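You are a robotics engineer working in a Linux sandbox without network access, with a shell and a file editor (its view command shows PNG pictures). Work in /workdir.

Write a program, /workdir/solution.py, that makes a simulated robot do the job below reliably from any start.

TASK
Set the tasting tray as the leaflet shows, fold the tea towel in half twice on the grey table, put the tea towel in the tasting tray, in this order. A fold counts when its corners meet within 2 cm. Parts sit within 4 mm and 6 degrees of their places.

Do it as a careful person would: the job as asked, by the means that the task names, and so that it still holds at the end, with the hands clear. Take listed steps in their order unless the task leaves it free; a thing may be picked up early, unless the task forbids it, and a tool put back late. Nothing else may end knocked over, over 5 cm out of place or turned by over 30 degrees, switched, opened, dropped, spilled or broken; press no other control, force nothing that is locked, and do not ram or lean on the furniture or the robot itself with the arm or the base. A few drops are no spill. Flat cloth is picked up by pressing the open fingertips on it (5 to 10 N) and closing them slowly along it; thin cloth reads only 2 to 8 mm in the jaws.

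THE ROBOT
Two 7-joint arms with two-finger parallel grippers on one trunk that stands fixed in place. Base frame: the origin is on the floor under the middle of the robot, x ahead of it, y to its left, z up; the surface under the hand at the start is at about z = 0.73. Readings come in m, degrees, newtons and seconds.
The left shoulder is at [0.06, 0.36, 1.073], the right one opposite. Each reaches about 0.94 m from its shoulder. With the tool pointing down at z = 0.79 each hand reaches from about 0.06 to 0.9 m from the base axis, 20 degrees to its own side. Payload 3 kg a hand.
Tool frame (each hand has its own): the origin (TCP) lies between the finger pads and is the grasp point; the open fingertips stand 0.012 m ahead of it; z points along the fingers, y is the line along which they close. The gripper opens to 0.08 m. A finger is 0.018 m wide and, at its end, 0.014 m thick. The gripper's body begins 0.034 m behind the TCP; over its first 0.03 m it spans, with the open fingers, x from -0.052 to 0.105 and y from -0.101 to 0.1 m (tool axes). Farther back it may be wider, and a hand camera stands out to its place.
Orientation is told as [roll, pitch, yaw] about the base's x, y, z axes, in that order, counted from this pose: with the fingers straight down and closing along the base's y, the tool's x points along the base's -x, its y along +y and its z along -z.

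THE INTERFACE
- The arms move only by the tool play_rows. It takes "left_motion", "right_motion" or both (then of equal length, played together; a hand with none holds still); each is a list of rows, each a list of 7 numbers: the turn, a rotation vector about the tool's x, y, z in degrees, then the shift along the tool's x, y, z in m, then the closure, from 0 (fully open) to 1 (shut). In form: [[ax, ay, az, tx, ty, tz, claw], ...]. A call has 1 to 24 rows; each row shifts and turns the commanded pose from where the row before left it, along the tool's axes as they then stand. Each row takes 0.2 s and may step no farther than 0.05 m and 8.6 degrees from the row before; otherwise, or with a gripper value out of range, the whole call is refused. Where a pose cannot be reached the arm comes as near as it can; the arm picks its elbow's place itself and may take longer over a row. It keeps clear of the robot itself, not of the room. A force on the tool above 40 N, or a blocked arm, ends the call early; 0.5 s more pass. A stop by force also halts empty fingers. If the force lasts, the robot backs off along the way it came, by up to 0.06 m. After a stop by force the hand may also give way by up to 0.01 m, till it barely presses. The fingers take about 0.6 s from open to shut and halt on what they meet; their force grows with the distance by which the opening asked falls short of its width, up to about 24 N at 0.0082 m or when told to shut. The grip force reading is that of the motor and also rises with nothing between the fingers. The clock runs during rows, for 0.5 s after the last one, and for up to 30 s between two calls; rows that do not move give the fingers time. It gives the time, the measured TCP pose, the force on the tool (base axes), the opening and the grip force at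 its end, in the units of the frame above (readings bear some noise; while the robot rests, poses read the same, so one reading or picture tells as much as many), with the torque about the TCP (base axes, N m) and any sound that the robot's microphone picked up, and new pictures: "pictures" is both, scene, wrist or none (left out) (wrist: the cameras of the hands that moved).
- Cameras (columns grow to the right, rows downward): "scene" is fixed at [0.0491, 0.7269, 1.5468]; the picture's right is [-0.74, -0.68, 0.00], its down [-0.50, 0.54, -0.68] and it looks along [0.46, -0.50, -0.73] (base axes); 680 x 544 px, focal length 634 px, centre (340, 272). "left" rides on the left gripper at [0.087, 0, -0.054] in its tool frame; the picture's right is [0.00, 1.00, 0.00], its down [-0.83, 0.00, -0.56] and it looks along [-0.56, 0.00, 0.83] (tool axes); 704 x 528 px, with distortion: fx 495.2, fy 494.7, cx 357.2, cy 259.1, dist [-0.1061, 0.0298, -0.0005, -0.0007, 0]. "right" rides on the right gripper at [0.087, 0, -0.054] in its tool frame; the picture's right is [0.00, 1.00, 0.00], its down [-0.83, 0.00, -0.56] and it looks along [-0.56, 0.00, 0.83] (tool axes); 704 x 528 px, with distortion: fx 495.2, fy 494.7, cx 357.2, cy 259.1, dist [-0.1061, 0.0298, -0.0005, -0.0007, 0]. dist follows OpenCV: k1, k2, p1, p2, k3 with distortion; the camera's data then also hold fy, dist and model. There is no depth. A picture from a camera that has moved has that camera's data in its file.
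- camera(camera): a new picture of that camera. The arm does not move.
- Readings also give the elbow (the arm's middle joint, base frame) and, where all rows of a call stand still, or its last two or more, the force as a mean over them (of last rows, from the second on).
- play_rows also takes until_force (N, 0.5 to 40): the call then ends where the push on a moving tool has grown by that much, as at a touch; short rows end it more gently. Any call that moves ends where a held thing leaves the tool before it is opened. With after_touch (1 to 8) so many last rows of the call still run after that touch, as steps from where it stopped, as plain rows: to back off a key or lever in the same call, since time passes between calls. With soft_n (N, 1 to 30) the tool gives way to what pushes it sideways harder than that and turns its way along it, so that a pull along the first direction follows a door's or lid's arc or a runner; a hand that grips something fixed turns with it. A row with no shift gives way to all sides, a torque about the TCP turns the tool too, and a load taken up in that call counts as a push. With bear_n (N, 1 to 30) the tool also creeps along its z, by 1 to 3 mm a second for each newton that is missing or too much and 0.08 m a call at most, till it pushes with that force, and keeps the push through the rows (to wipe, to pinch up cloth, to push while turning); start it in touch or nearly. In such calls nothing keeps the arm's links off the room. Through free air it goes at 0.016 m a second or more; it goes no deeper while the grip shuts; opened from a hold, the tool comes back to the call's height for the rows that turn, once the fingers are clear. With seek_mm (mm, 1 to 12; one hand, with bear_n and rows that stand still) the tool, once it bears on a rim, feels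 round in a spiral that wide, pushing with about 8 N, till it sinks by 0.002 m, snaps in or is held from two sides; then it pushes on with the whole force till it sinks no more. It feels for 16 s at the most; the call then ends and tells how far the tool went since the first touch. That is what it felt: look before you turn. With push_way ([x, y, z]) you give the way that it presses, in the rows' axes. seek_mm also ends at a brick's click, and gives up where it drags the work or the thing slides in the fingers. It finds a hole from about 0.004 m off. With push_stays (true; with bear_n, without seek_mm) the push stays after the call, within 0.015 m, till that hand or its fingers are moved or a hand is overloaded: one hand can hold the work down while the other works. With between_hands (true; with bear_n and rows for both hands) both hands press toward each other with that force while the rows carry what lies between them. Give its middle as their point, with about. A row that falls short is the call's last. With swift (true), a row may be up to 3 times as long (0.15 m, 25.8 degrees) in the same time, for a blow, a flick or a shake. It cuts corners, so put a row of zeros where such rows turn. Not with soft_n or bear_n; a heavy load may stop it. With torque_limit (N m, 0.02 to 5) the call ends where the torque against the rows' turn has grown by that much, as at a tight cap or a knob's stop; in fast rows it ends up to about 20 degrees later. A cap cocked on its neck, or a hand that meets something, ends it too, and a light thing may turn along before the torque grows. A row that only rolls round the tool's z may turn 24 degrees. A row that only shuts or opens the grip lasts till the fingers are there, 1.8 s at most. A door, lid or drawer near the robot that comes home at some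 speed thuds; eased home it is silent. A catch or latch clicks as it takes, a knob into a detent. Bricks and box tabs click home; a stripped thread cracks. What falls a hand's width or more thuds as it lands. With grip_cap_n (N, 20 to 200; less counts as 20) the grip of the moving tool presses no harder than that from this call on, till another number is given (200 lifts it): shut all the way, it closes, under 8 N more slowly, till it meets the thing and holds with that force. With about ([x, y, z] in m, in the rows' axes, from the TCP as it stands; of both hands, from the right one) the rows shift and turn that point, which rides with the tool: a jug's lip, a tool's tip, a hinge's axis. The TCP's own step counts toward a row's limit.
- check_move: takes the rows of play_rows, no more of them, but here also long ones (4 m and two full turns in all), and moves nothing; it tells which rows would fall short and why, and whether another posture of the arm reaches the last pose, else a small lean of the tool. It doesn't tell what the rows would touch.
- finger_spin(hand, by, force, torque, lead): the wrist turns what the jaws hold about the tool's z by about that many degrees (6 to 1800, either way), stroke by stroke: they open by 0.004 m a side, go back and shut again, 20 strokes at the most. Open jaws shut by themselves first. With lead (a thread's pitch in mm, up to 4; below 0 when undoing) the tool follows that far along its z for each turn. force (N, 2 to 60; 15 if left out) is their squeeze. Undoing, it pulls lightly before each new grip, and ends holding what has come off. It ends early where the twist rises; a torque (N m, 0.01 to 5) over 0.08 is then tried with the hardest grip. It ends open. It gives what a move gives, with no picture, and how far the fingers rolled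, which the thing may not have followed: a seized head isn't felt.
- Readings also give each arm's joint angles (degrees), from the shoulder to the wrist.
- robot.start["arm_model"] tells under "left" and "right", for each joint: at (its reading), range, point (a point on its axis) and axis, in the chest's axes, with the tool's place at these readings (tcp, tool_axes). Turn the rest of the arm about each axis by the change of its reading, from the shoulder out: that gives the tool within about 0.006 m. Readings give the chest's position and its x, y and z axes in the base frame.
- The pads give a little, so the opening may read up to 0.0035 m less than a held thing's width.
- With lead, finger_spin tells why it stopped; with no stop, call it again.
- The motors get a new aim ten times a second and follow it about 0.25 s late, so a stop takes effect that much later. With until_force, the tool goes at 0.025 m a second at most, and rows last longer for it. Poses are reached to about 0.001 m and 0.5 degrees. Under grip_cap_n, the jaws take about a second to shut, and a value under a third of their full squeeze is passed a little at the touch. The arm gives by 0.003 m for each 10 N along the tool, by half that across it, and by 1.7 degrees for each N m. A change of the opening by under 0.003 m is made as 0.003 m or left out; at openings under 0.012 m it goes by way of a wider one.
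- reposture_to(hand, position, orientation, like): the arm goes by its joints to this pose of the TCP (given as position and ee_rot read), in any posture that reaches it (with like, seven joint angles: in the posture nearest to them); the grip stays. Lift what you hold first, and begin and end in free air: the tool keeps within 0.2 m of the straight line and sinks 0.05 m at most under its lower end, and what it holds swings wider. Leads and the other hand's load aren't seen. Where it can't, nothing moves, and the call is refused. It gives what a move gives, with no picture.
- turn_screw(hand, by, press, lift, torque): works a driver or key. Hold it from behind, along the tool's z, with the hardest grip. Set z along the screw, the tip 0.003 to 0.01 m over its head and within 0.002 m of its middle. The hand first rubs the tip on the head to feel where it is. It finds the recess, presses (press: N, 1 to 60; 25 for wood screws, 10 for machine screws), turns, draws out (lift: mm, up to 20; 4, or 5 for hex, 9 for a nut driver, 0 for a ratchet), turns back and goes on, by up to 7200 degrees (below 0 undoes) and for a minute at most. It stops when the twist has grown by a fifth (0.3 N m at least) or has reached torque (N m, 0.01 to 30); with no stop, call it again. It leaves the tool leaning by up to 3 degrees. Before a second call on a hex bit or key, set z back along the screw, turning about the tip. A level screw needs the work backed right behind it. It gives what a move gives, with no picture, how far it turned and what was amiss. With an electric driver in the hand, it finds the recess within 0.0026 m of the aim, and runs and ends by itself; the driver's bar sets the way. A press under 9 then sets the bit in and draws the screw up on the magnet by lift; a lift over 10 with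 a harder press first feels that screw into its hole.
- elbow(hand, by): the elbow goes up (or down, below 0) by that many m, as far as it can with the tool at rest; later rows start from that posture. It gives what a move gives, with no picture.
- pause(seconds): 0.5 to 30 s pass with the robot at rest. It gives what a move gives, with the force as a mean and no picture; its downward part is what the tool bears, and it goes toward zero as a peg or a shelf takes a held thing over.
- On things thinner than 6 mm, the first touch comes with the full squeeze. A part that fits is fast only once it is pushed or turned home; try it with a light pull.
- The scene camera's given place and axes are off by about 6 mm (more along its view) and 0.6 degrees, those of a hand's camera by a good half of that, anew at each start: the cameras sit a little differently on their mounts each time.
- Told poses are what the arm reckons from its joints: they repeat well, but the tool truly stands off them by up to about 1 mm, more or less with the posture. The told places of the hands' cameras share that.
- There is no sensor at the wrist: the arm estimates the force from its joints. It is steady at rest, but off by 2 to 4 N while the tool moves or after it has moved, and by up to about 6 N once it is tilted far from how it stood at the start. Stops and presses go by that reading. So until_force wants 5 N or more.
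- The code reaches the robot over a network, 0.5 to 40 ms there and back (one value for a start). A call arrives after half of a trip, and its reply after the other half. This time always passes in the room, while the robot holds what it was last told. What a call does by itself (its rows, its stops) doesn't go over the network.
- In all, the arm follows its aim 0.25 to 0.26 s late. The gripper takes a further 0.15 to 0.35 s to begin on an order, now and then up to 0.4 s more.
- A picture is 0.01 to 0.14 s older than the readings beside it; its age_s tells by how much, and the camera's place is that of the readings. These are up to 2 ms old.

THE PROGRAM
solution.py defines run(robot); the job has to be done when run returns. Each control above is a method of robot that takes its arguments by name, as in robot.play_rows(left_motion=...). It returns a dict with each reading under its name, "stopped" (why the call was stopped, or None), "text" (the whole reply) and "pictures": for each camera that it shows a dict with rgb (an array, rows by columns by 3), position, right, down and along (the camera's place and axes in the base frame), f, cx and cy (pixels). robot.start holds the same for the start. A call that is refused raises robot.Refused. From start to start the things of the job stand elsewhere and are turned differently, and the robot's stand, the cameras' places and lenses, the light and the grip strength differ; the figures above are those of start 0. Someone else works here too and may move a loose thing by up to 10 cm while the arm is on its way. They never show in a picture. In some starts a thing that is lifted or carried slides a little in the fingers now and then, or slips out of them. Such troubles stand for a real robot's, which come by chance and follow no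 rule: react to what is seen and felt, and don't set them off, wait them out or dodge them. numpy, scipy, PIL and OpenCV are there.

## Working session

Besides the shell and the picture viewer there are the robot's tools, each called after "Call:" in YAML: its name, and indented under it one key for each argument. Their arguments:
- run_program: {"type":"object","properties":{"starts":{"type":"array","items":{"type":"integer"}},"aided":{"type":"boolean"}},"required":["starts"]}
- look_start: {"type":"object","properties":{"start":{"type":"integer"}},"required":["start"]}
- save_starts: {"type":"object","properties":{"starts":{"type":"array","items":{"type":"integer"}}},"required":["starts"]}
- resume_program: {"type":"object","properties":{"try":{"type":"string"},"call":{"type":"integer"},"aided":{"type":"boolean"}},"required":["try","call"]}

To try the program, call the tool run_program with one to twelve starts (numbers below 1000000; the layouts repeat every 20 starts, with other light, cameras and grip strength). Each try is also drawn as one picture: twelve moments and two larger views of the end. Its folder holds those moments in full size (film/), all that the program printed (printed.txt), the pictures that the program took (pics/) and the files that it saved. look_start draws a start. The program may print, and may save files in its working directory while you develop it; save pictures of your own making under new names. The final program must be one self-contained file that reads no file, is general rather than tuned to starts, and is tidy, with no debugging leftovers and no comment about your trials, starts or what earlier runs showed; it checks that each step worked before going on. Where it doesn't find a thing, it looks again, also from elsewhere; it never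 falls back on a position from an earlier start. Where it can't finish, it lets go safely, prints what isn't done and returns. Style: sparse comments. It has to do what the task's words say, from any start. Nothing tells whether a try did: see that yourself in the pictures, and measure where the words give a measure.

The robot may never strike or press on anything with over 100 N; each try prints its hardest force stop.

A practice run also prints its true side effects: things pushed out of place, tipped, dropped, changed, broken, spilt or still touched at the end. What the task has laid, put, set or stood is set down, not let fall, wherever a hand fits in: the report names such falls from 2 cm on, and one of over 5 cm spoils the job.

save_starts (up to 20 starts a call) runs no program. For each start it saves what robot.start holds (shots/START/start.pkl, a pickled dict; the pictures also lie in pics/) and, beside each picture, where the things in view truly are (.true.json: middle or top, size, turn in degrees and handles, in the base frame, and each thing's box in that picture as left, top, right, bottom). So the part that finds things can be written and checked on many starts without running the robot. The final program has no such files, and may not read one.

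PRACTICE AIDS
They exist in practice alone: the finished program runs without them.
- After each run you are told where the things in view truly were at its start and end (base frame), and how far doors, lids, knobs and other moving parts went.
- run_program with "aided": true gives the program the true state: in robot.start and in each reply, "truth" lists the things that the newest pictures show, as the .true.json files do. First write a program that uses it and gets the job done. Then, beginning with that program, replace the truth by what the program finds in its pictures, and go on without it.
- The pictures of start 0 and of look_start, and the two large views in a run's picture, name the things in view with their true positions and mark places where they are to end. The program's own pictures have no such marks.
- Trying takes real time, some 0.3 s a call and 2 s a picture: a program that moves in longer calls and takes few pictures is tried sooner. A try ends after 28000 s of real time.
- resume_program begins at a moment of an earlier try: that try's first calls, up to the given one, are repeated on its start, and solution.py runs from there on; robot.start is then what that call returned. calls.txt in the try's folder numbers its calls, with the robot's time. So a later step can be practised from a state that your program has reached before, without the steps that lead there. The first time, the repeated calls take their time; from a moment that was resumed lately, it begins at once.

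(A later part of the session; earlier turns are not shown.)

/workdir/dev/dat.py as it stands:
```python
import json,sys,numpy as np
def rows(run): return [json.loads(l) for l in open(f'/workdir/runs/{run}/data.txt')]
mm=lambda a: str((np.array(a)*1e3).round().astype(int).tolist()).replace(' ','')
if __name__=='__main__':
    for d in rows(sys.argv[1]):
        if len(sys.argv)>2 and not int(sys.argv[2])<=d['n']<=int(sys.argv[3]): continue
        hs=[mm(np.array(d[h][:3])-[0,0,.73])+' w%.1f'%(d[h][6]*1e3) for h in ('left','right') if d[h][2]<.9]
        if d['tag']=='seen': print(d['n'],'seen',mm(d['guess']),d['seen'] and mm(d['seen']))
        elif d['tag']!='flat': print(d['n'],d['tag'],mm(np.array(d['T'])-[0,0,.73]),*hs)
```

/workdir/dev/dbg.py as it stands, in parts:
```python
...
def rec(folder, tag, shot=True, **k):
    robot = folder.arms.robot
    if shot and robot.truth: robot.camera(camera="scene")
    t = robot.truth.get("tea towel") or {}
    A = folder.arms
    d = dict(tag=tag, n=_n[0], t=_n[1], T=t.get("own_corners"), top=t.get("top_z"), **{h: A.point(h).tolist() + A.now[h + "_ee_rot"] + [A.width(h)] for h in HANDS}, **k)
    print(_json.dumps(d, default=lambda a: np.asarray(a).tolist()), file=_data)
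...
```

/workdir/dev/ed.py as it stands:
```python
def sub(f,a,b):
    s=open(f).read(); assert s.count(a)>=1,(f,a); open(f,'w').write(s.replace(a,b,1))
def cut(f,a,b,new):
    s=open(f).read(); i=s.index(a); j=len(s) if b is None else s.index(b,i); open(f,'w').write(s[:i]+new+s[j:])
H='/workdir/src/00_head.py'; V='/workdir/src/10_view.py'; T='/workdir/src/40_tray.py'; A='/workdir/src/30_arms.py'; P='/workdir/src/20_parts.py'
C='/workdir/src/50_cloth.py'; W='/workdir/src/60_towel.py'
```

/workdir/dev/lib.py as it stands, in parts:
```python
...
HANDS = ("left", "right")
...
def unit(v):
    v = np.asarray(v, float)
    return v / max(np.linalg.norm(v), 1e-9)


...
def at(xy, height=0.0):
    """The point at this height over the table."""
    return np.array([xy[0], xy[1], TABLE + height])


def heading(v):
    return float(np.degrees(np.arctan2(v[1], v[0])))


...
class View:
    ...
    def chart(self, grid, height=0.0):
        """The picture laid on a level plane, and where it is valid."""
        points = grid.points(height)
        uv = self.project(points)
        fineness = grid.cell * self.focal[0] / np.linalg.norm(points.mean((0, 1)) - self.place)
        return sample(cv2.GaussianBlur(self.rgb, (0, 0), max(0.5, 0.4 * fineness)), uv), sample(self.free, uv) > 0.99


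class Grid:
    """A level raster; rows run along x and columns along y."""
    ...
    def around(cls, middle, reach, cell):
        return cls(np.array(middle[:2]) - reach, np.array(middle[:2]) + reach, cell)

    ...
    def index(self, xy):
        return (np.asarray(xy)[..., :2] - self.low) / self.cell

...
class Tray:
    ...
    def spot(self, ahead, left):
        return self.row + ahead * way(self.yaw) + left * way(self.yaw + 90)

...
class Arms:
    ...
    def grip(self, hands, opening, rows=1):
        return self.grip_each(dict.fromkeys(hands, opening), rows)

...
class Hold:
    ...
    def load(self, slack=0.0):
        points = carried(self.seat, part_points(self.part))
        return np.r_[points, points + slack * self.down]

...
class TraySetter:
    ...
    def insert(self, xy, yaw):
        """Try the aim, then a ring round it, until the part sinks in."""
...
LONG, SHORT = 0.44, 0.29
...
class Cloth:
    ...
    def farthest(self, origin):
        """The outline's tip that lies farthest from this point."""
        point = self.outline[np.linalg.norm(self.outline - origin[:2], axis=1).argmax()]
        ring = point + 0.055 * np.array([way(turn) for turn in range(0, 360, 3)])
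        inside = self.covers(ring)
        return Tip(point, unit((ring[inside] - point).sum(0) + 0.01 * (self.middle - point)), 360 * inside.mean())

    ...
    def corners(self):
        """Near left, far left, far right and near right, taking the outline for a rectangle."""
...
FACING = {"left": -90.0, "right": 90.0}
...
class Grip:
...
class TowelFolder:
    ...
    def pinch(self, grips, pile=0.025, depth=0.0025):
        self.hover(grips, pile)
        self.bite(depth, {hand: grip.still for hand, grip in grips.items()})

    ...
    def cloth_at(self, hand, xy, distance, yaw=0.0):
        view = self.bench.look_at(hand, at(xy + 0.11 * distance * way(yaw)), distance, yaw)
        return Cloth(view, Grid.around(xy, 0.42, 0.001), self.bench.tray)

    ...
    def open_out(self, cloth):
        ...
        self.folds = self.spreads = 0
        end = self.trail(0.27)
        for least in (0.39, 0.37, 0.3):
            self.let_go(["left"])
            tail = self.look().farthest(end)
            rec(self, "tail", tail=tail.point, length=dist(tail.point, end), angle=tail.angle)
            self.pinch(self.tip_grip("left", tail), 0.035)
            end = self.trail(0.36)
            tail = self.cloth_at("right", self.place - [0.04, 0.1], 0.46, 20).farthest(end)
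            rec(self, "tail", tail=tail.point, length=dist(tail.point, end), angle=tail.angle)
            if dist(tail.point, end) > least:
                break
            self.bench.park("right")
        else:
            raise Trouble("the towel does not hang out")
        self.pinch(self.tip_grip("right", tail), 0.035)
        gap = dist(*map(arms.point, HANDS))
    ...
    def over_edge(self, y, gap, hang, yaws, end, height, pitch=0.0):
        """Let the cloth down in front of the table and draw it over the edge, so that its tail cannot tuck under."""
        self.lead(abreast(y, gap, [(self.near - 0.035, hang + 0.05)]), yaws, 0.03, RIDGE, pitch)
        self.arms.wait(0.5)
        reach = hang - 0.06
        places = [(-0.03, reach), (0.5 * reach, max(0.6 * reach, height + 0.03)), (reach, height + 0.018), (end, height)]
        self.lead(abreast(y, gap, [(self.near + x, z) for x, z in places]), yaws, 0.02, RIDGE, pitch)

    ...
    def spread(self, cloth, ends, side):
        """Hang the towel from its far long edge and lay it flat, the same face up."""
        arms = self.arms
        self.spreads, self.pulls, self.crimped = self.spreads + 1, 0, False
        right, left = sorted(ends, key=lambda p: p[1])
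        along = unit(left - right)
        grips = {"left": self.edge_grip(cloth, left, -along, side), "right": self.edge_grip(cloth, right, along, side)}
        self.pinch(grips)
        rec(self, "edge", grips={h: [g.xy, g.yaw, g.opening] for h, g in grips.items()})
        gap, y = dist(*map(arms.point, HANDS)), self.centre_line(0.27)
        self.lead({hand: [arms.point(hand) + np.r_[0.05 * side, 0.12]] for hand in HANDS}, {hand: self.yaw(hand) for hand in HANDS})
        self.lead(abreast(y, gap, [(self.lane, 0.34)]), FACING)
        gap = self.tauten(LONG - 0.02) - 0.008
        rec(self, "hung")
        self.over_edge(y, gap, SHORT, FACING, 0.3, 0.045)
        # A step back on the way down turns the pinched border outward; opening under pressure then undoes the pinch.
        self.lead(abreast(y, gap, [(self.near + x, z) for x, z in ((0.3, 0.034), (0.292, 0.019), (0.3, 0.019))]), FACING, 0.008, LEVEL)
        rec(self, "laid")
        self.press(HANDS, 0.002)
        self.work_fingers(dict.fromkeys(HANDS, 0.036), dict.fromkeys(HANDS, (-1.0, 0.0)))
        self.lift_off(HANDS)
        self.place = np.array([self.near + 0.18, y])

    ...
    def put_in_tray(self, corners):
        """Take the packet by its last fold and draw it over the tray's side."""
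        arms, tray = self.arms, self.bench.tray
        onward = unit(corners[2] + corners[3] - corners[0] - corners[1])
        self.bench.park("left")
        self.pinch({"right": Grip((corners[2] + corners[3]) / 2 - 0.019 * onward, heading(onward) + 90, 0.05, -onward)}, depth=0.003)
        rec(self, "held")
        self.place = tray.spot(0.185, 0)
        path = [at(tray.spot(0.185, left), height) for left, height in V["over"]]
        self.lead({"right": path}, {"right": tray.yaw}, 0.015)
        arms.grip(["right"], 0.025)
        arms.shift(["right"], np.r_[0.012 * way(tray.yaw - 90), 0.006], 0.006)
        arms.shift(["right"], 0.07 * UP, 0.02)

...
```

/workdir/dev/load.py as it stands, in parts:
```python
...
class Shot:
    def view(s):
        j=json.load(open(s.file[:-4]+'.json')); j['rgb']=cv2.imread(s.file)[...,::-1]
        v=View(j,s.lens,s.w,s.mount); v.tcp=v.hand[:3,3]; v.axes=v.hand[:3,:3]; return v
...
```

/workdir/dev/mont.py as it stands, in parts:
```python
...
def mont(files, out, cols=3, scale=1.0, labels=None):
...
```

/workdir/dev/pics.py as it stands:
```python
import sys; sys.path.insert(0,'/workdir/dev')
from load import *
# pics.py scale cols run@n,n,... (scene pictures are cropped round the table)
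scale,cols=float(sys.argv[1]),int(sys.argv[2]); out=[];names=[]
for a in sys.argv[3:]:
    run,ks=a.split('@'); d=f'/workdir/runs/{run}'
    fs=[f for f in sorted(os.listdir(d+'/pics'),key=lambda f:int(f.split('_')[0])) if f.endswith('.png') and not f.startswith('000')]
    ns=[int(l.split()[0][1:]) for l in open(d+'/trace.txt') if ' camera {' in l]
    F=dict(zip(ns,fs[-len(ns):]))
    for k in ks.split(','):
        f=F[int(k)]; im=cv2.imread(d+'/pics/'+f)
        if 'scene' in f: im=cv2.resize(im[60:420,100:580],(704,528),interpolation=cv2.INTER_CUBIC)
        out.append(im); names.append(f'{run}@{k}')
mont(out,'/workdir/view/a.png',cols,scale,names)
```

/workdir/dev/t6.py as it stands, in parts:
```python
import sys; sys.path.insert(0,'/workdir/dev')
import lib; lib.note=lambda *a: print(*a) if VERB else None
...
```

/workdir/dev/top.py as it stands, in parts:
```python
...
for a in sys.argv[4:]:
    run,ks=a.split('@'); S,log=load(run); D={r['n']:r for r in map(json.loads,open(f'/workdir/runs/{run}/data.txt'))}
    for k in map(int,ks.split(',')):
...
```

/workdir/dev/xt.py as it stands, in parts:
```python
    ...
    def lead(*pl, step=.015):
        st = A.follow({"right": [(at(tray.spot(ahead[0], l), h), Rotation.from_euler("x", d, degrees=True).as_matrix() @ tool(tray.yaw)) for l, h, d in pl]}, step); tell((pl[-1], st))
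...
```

Call:
resume_program:
  try: "101_start1"
  call: 339
  aided: true

```text
start 1: the program ran to its end; ended at 558 s after 32 calls; force stops 0; side effects: none; picture: runs/109_start1/film.png
truly, at the start (base frame, m): tasting cup middle [0.392, -0.214, 0.763], turned -91.0 degrees; infuser basket middle [0.524, -0.198, 0.757], turned 56.0 degrees; cup lid middle [0.631, -0.24, 0.743], turned -111.0 degrees; sand timer middle [0.67, -0.133, 0.772], turned 125.0 degrees; leaf caddy middle [0.41, -0.024, 0.753], turned 70.0 degrees; caddy lid middle [0.506, -0.108, 0.742], turned -112.0 degrees; tea towel middle [0.532, 0.078, 0.75], its own corners [[0.41, 0.096, 0.734], [0.502, 0.036, 0.731], [0.659, 0.137, 0.732], [0.636, 0.188, 0.731]], 25% lying open; grey table top [0.63, -0.085, 0.73], turned -90.0 degrees; tasting tray top [0.593, -0.415, 0.736], turned -90.0 degrees; tasting tray middle [0.545, -0.415, 0.744], turned -90.0 degrees; tasting tray leaflet middle [0.824, -0.085, 0.863], turned -90.0 degrees
truly, at the end (base frame, m): tasting cup middle [0.408, -0.349, 0.769], turned -91.0 degrees; infuser basket middle [0.408, -0.349, 0.787], turned 56.0 degrees; cup lid middle [0.408, -0.349, 0.821], turned -131.0 degrees; sand timer middle [0.407, -0.424, 0.778], turned 44.0 degrees; leaf caddy middle [0.406, -0.487, 0.759], turned 23.0 degrees; caddy lid middle [0.406, -0.486, 0.787], turned -42.0 degrees; tea towel middle [0.572, -0.41, 0.742], its own corners [[0.462, -0.35, 0.749], [0.464, -0.35, 0.751], [0.462, -0.366, 0.749], [0.464, -0.349, 0.737]], 24% lying open; grey table top [0.63, -0.085, 0.73], turned -90.0 degrees; tasting tray top [0.592, -0.415, 0.736], turned -90.0 degrees; tasting tray middle [0.544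, -0.415, 0.744], turned -90.0 degrees; tasting tray leaflet middle [0.824, -0.085, 0.863], turned -90.0 degrees
```

```bash
cd /workdir; ./s3 108; cut -c11-200 runs/109_start1/log.txt; python3 dev/pics.py .45 4 108_start13@18,24,29,32 109_start1@18,24,29,32
```

```text
108
#6 before [ 528. -169.  736.] [[-3, -1, 3], [0, -4, -4], [-2, -2, -2], [4, 8, 2]] max 14 w79.9 [ 420. -420. 1101.]
#11    press [(15.0, 9)]
#14   pinched [0.0026]
#16 held [ 528. -163.  736.] [[-2, -3, 3], [1, -3, -4], [-2, -1, -2], [4, 8, 2]] max 13 w2.6 [ 618. -284.  763.]
#19 ((0.11, 0.056, 0), None) [ 526. -232.  736.] [[-1, -7, 3], [0, -2, -4], [-3, 0, -2], [3, 9, 3]] max 16 w2.6 [ 613. -354.  786.]
#22 ((0.06, 0.042, 0), None) [ 580. -260.  734.] [[-20, -17, 0], [5, 2, -3], [3, 6, -1], [12, 10, 2]] max 42 w2.6 [ 612. -406.  772.]
#25 ((-0.055, 0.026, 0), None) [ 558. -373.  754.] [[-22, -17, -11], [14, 6, -3], [5, 6, 5], [3, 5, 9]] max 44 w2.6 [ 611. -519.  756.]
#30 off [ 558. -373.  753.] [[-23, -18, -11], [14, 6, -2], [5, 6, 5], [3, 6, 9]] max 45 w24.8 [ 611. -531.  832.]
#34 [[101.0, 102.0], [281.0, 71.0], [280.0, -26.0], [62.0, -45.0]]
#6 before [ 469. -120.  733.] [[-2, 2, -1], [1, 2, 1], [-2, -3, 3], [2, -2, -2]] max 6 w80.0 [ 420. -418. 1101.]
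#11    press [(13.8, 7)]
#14   pinched [0.003]
#16 held [ 471. -116.  733.] [[-3, 4, -1], [0, 4, 1], [-1, -9, 4], [2, 0, -2]] max 14 w3.0 [ 551. -232.  762.]
#19 ((0.11, 0.056, 0), None) [ 456. -218.  734.] [[-4, 4, -2], [-1, 5, 1], [2, -9, 3], [3, 1, -3]] max 15 w3.0 [ 558. -304.  786.]
#22 ((0.06, 0.042, 0), None) [ 456. -266.  733.] [[-3, 5, -1], [0, 5, 1], [0, -12, 4], [3, 3, -2]] max 17 w3.0 [ 558. -353.  771.]
#25 ((-0.055, 0.026, 0), None) [ 463. -354.  747.] [[-1, 4, 3], [1, 4, 4], [-1, -13, 2], [0, 5, -10]] max 22 w3.2 [ 559. -468.  758.]
#30 off [ 463. -354.  746.] [[-1, 4, 2], [1, 4, 4], [-1, -12, 2], [1, 5, -10]] max 21 w25.3 [ 558. -481.  833.]
#32 [[43.0, 67.0], [274.0, 93.0], [281.0, -38.0], [67.0, -85.0]]
```

View /workdir/view/a.png

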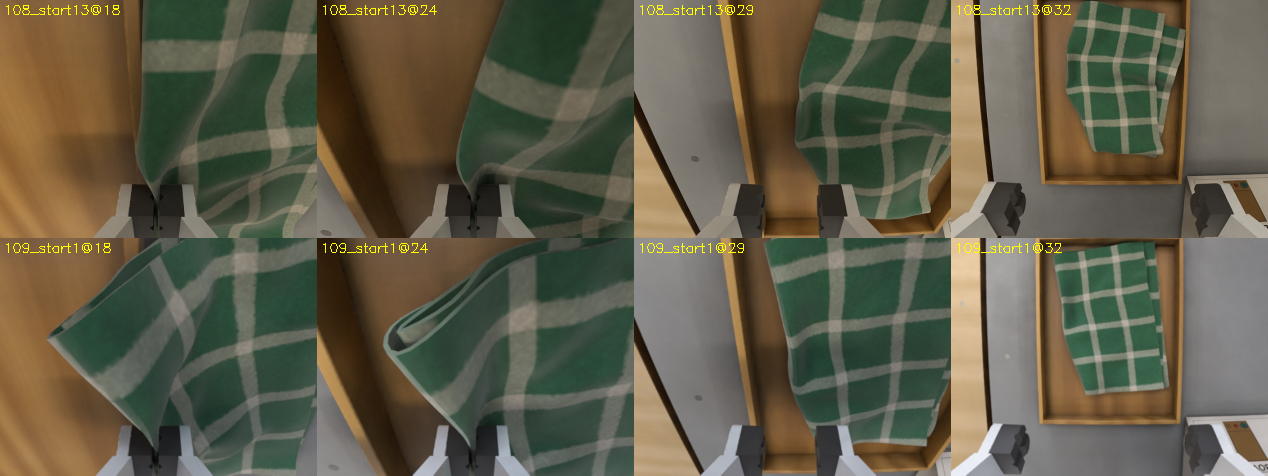

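```bash
cd /workdir; python3 dev/dat.py 101_start1 284 360 | cut -c1-200; awk '{n=substr($1,2)+0} n>=342 && n<=348' runs/101_start1/trace.txt | cut -c1-200; awk '{n=substr($1,2)+0} n>=9 && n<=14' runs/109_start1/trace.txt | cut -c1-200;  awk '{n=substr($1,2)+0} n>=9 && n<=14' runs/107_start13/trace.txt | cut -c1-200
```

```text
293 held [[364,-195,1],[660,-195,1],[664,213,1],[369,211,1]] [658,6,30] w2.1 [376,10,29] w2.3
296 hung [[520,-146,49],[517,145,48],[516,150,48],[519,-142,53]]
300 laid [[353,-147,1],[353,150,1],[354,149,3],[359,-143,3]] [563,149,40] w2.1 [563,-134,40] w2.3
306 look [[353,-147,1],[353,150,1],[354,149,3],[359,-143,3]]
316 held [[353,-116,1],[354,116,1],[354,116,3],[358,-112,3]] [560,2,32] w4.0 [360,1,32] w5.1
319 hung [[466,-104,64],[456,-101,66],[453,-102,67],[467,-97,70]]
323 laid [[378,-101,2],[377,-98,4],[381,-101,6],[382,-97,1]] [491,108,40] w3.6 [491,-92,40] w4.6
329 look [[378,-101,2],[378,-98,5],[383,-101,6],[383,-96,1]]
339 look [[467,-118,2],[470,-118,4],[467,-123,6],[471,-122,1]]
348 held [[464,-119,2],[467,-118,4],[466,-125,6],[469,-123,1]] [583,-222,31] w3.6
354 look [[489,-337,8],[491,-337,11],[480,-355,10],[496,-337,7]]
#342 535.7 play_rows R[2 [-0.2 -1.9 36.1] c0.38] p[ 0.5834 -0.2467  0.7696] r[ 0.3 -0.2  0.7] f[0.4 0.4 0.5] w0.0500 g0 {} 
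#343 537.9 play_rows R[9 [ 0.1 -0.2 35.6] c0.38] p[ 0.5834 -0.2468  0.7452] r[ 0.4 -0.2  0.7] f[1.5 0.9 3.1] w0.0500 g0 {'until_force': 8} stopped in row 8 (right hand): the force on the tool changed 
#344 538.6 play_rows R[1 [ 0. -0.  3.] c0.38] p[ 0.5838 -0.2466  0.7446] r[ 0.6 -0.3  0.7] f[-0.8  1.   7.4] w0.0500 g0 {} 
#345 542.3 play_rows R[13 [ 0. 25.  0.] c1.00] p[ 0.5842 -0.2226  0.745 ] r[ 0.5 -0.4  0.8] f[ 1.3 -0.6  4.8] w0.0095 g40 {} 
#346 543.0 play_rows R[1 [0. 0. 0.] c1.00] p[ 0.5842 -0.2226  0.745 ] r[ 0.5 -0.4  0.8] f[ 1.2 -0.7  4.8] w0.0095 g40 {} 
#347 544.5 play_rows R[5 [ -0.1   0.2 -20. ] c1.00] p[ 0.5831 -0.2219  0.7613] r[ 0.5 -0.3  0.9] f[2.4 0.7 0.7] w0.0036 g16 {} 
#348 544.5 camera {'camera': 'scene'} 
#9 538.2 play_rows R[2 [-0.2 -2.8 36. ] c0.50] p[ 0.5513 -0.2517  0.7701] r[3.2 0.  0.7] f[1.1 0.8 1. ] w0.0401 g0 {} 
#10 540.7 play_rows R[10 [ 0. -2. 36.] c0.50] p[ 0.552  -0.2513  0.7443] r[3.2 0.  0.7] f[ 0.1 -0.5  1.9] w0.0401 g0 {'until_force': 8} stopped in row 10 (right hand): the force on the tool changed by
#11 541.4 play_rows R[1 [ 0.  -0.2  3. ] c0.50] p[ 0.552  -0.2515  0.7438] r[ 3.3 -0.2  0.7] f[-0.8  0.4  6.9] w0.0401 g0 {} 
#12 543.9 play_rows R[10 [ 0. 20.  0.] c1.00] p[ 0.5521 -0.2331  0.7445] r[ 3.2 -0.4  0.5] f[ 0.6 -0.8  8. ] w0.0072 g13 {} 
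#13 544.7 play_rows R[1 [0. 0. 0.] c1.00] p[ 0.5521 -0.2331  0.7445] r[ 3.2 -0.4  0.5] f[ 0.6 -0.8  7.7] w0.0072 g13 {} 
#14 546.7 play_rows R[5 [ -0.1   1.1 -20. ] c1.00] p[ 0.551  -0.2316  0.762 ] r[ 3.1 -0.2  0.6] f[ 0.   1.1 -2. ] w0.0030 g40 {} 
#9 545.2 play_rows R[2 [-0.6 -1.5 35.1] c0.38] p[ 0.635  -0.2987  0.7695] r[ 3.4 -0.2 -0.7] f[-2.5 -0.2  1.6] w0.0500 g0 {} 
#10 547.3 play_rows R[9 [ 0.1 -2.1 35.4] c0.38] p[ 0.6352 -0.2984  0.7455] r[ 3.4 -0.2 -0.7] f[-0.9  0.1  3.5] w0.0500 g0 {'until_force': 8} stopped in row 8 (right hand): the force on the tool change
#11 548.0 play_rows R[1 [ 0.  -0.2  3. ] c0.38] p[ 0.6354 -0.2984  0.7451] r[ 3.2 -0.2 -0.7] f[-2.7  1.   9.8] w0.0500 g0 {} 
#12 551.2 play_rows R[13 [ 0. 25.  0.] c1.00] p[ 0.6361 -0.2752  0.7473] r[ 3.1 -0.4 -0.6] f[ 0.6 -4.3  9.3] w0.0067 g16 {} 
#13 551.9 play_rows R[1 [0. 0. 0.] c1.00] p[ 0.6361 -0.2752  0.7473] r[ 3.1 -0.4 -0.6] f[ 0.6 -4.4  9.3] w0.0067 g16 {} 
#14 553.4 play_rows R[5 [ -0.1   1.1 -20. ] c1.00] p[ 0.6352 -0.2741  0.7633] r[ 3.1 -0.3 -0.6] f[-2.1 -0.4 -1.5] w0.0037 g30 {} 
```

```bash
cd /workdir
D='take(-.012,dip=2.2,opening=.075,inside=.022,depth=.004); lead((.16,.055,0),(.11,.058,0)); lead((.06,.042,0)); lead((0.01,.03,0),(-.035,.026,0)); off(); end()'; echo "$D" > /tmp/D; ./rx dev/xt.py "RUN='012_start13'; DO='$D'"
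```

```text
(no output)
```

Call:
resume_program:
  try: "096_start13"
  call: 346
  aided: true

```text
start 13: the program ran to its end; ended at 569 s after 34 calls; force stops 0; side effects: none; picture: runs/110_start13/film.png
truly, at the start (base frame, m): tasting cup middle [0.458, -0.245, 0.763], turned -105.0 degrees; infuser basket middle [0.634, -0.314, 0.757], turned -176.0 degrees; cup lid middle [0.48, -0.127, 0.743], turned 46.0 degrees; sand timer middle [0.566, -0.193, 0.772], turned -79.0 degrees; leaf caddy middle [0.663, -0.226, 0.753], turned -167.0 degrees; caddy lid middle [0.694, -0.091, 0.742], turned 133.0 degrees; tea towel middle [0.547, 0.088, 0.75], its own corners [[0.422, 0.097, 0.731], [0.505, 0.045, 0.731], [0.7, 0.125, 0.731], [0.571, 0.022, 0.735]], 19% lying open; grey table top [0.68, -0.135, 0.73], turned -90.0 degrees; tasting tray top [0.643, -0.465, 0.736], turned -90.0 degrees; tasting tray middle [0.595, -0.465, 0.744], turned -90.0 degrees
truly, at the end (base frame, m): tasting cup middle [0.458, -0.399, 0.769], turned -105.0 degrees; infuser basket middle [0.458, -0.399, 0.787], turned -175.0 degrees; cup lid middle [0.458, -0.4, 0.821], turned 46.0 degrees; sand timer middle [0.458, -0.474, 0.778], turned -159.0 degrees; leaf caddy middle [0.457, -0.537, 0.759], turned 142.0 degrees; caddy lid middle [0.457, -0.537, 0.787], turned -158.0 degrees; tea towel middle [0.627, -0.464, 0.742], its own corners [[0.52, -0.404, 0.746], [0.524, -0.392, 0.739], [0.522, -0.393, 0.74], [0.524, -0.392, 0.746]], 24% lying open; grey table top [0.68, -0.135, 0.73], turned -90.0 degrees; tasting tray top [0.643, -0.465, 0.736], turned -90.0 degrees
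```

```bash
cd /workdir; ./rx dev/xt.py "RUN='101_start1'; DO='$(cat /tmp/D)'"
```

```text
(no output)
```

Call:
resume_program:
  try: "101_start1"
  call: 339
  aided: true

```text
start 1: the program ran to its end; ended at 563 s after 32 calls; force stops 0; side effects: none; picture: runs/111_start1/film.png
truly, at the start (base frame, m): tasting cup middle [0.392, -0.214, 0.763], turned -91.0 degrees; infuser basket middle [0.524, -0.198, 0.757], turned 56.0 degrees; cup lid middle [0.631, -0.24, 0.743], turned -111.0 degrees; sand timer middle [0.67, -0.133, 0.772], turned 125.0 degrees; leaf caddy middle [0.41, -0.024, 0.753], turned 70.0 degrees; caddy lid middle [0.506, -0.108, 0.742], turned -112.0 degrees; tea towel middle [0.532, 0.078, 0.75], its own corners [[0.41, 0.096, 0.734], [0.502, 0.036, 0.731], [0.659, 0.137, 0.732], [0.636, 0.188, 0.731]], 25% lying open; grey table top [0.63, -0.085, 0.73], turned -90.0 degrees; tasting tray top [0.593, -0.415, 0.736], turned -90.0 degrees; tasting tray middle [0.545, -0.415, 0.744], turned -90.0 degrees; tasting tray leaflet middle [0.824, -0.085, 0.863], turned -90.0 degrees
truly, at the end (base frame, m): tasting cup middle [0.408, -0.349, 0.769], turned -91.0 degrees; infuser basket middle [0.408, -0.349, 0.787], turned 56.0 degrees; cup lid middle [0.408, -0.349, 0.821], turned -131.0 degrees; sand timer middle [0.407, -0.424, 0.778], turned 44.0 degrees; leaf caddy middle [0.406, -0.487, 0.759], turned 23.0 degrees; caddy lid middle [0.406, -0.486, 0.787], turned -42.0 degrees; tea towel middle [0.583, -0.41, 0.743], its own corners [[0.477, -0.346, 0.738], [0.479, -0.346, 0.74], [0.477, -0.359, 0.742], [0.482, -0.346, 0.737]], 23% lying open; grey table top [0.63, -0.085, 0.73], turned -90.0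 degrees; tasting tray top [0.592, -0.415, 0.736], turned -90.0 degrees; tasting tray middle [0.544, -0.415, 0.744], turned -90.0 degrees; tasting tray leaflet middle [0.824, -0.085, 0.863], turned -90.0 degrees
```

```bash
cd /workdir; cat > t2 <<'E'
#!/bin/bash
# t2 RUNA RUNB: logs and pictures of two put-in-tray trials
cd /workdir; a=""; for r in "$@"; do d=$(basename runs/${r}_start*); cut -c11-150 runs/$d/log.txt | grep -v "before\|mount"; n=$(grep " camera {" runs/$d/trace.txt | grep -v scene | cut -d' ' -f1 | tr -d '#' | tail -7 | sed -n '1p;4p;5p;6p' | paste -sd,); a="$a $d@$n"; done; python3 dev/pics.py .4 4 $a
E
chmod +x t2; ./t2 110 111
```

```text
#11    press [(14.8, 9)]
#14   pinched [0.0074]
#16 held [ 527. -163.  736.] [[-1, -2, 4], [0, -4, -4], [-3, -2, -2], [3, 8, 3]] max 14 w7.4 [ 638. -256.  762.]
#19 ((0.11, 0.058, 0), None) [ 521. -271.  735.] [[0, -3, 3], [0, -3, -3], [-3, -1, -1], [4, 7, 3]] max 12 w7.0 [ 633. -354.  789.]
#22 ((0.06, 0.042, 0), None) [ 524. -313.  734.] [[-1, -6, 3], [1, -1, -3], [-2, 1, -2], [2, 5, 2]] max 11 w7.0 [ 632. -405.  772.]
#25 ((-0.035, 0.026, 0), None) [ 523. -395.  743.] [[-3, -10, 3], [2, 3, -4], [-1, 2, -3], [2, 3, 4]] max 16 w7.0 [ 631. -500.  756.]
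#30 off [ 522. -395.  743.] [[-2, -9, 3], [2, 3, -4], [0, 2, -3], [2, 3, 3]] max 14 w25.2 [ 631. -512.  833.]
#34 [[59.0, 63.0], [279.0, 78.0], [281.0, -76.0], [63.0, -78.0]]
#11    press [(13.7, 9)]
#14   pinched [0.0091]
#16 held [ 468. -118.  734.] [[-3, 2, -2], [0, 2, 1], [-1, -3, 2], [2, -2, -3]] max 7 w9.1 [ 570. -206.  762.]
#19 ((0.11, 0.058, 0), None) [ 473. -233.  733.] [[-3, 2, -1], [0, 3, 1], [0, -4, 3], [2, -2, -2]] max 8 w9.1 [ 579. -303.  788.]
#22 ((0.06, 0.042, 0), None) [ 482. -265.  733.] [[-3, 4, -1], [0, 4, 0], [0, -8, 4], [2, 0, -2]] max 13 w9.1 [ 578. -354.  771.]
#25 ((-0.035, 0.026, 0), None) [ 479. -350.  739.] [[-2, 4, -1], [0, 3, 1], [-1, -9, 3], [3, 4, -2]] max 14 w9.1 [ 578. -448.  756.]
#30 off [ 479. -349.  739.] [[-2, 3, -1], [0, 3, 1], [-2, -10, 3], [3, 3, -2]] max 15 w25.3 [ 578. -460.  833.]
#32 [[65.0, 70.0], [277.0, 89.0], [296.0, -31.0], [74.0, -81.0]]
```

View /workdir/view/a.png

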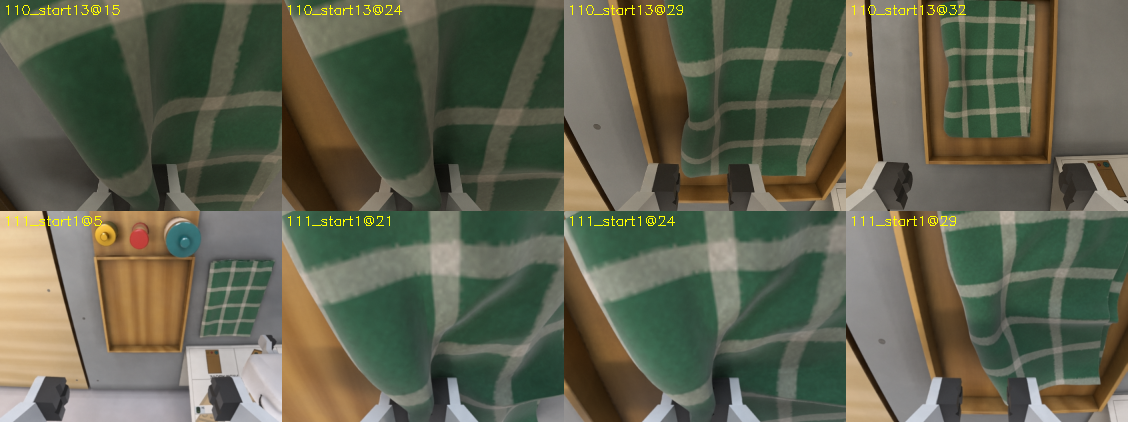

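```bash
cd /workdir
python3 - <<'E'
import sys; sys.path.insert(0,'dev')
from ed import *
cut(W,'''        self.pinch({"right": Grip((corners[2] + corners[3]) / 2 - 0.019''','''        arms.grip(["right"], 0.025)''','''        xy = 0.54 * corners[3] + 0.46 * corners[2] - 0.022 * onward
        self.pinch({"right": Grip(xy, heading(onward) + 90, 0.075, -onward, 2.2)}, depth=0.004)
        rec(self, "held")
        self.place = tray.spot(0.185, 0)
        path = ((0.16, 0.055), (0.11, 0.058), (0.06, 0.042), (0.01, 0.03), (-0.035, 0.026))
        self.lead({"right": [at(tray.spot(0.176, left), height) for left, height in path]}, {"right": tray.yaw}, 0.015)
''')
sub(W,'''tail = self.cloth_at("right", self.place - [0.04, 0.1], 0.46, 20).farthest(end)''','''tail = self.cloth_at("right", self.place - [0.04, 0.18], 0.46, 20).farthest(end)''')
sub(W,'''        self.over_edge(y, gap, SHORT, FACING, 0.3, 0.045)''','''        end = float(np.clip(0.73 - self.near, 0.265, 0.3))
        self.over_edge(y, gap, SHORT, FACING, end, 0.045)''')
sub(W,'''[(self.near + x, z) for x, z in ((0.3, 0.034), (0.292, 0.019), (0.3, 0.019))]''','''[(self.near + end - x, z) for x, z in ((0, 0.034), (0.008, 0.019), (0, 0.019))]''')
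E
cat > dev/cz.py <<'E'
import sys; sys.path.insert(0,'/workdir/dev')
from t6 import *
import json
# cz.py half scale cols run@n:corner,... : zoom on a true corner
half,scale,cols=float(sys.argv[1]),float(sys.argv[2]),int(sys.argv[3]); out=[];names=[]
for a in sys.argv[4:]:
    run,ks=a.split('@'); S,log=load(run); D={r['n']:r for r in map(json.loads,open(f'/workdir/runs/{run}/data.txt'))}
    for kc in ks.split(','):
        k,c=map(int,kc.split(':')); T=np.array(D[k]['T']); v=S[max(n for n in S if n<=k and S[n].hand in HANDS)].view()
        g=Grid.around(T[c,:2]+.4*half*unit(T.mean(0)[:2]-T[c,:2]),half,.001/scale); rgb,ok=v.chart(g,.003); im=np.ascontiguousarray((np.clip(rgb*1.4,0,255)*ok[...,None]).astype(np.uint8)[...,::-1])
        for i,p in enumerate(T): cv2.circle(im,tuple(int(round(x)) for x in g.index(p[:2])[::-1]),2,(0,0,255),-1)
        out.append(im); names.append(f'{run[4:]}@{k}:{c} z{(T[c,2]-.73)*1e3:.0f}')
mont(out,'/workdir/view/a.png',cols,1,names)
E
python3 dev/cz.py .075 1.7 5 101_start9@233:0,263:0,314:0,263:1,395:0 101_start0@351:0,381:0,381:3 101_start10@299:0,299:2 101_start1@225:0,255:0 101_start16@303:2,363:2,363:0
```

```text
(no output)
```

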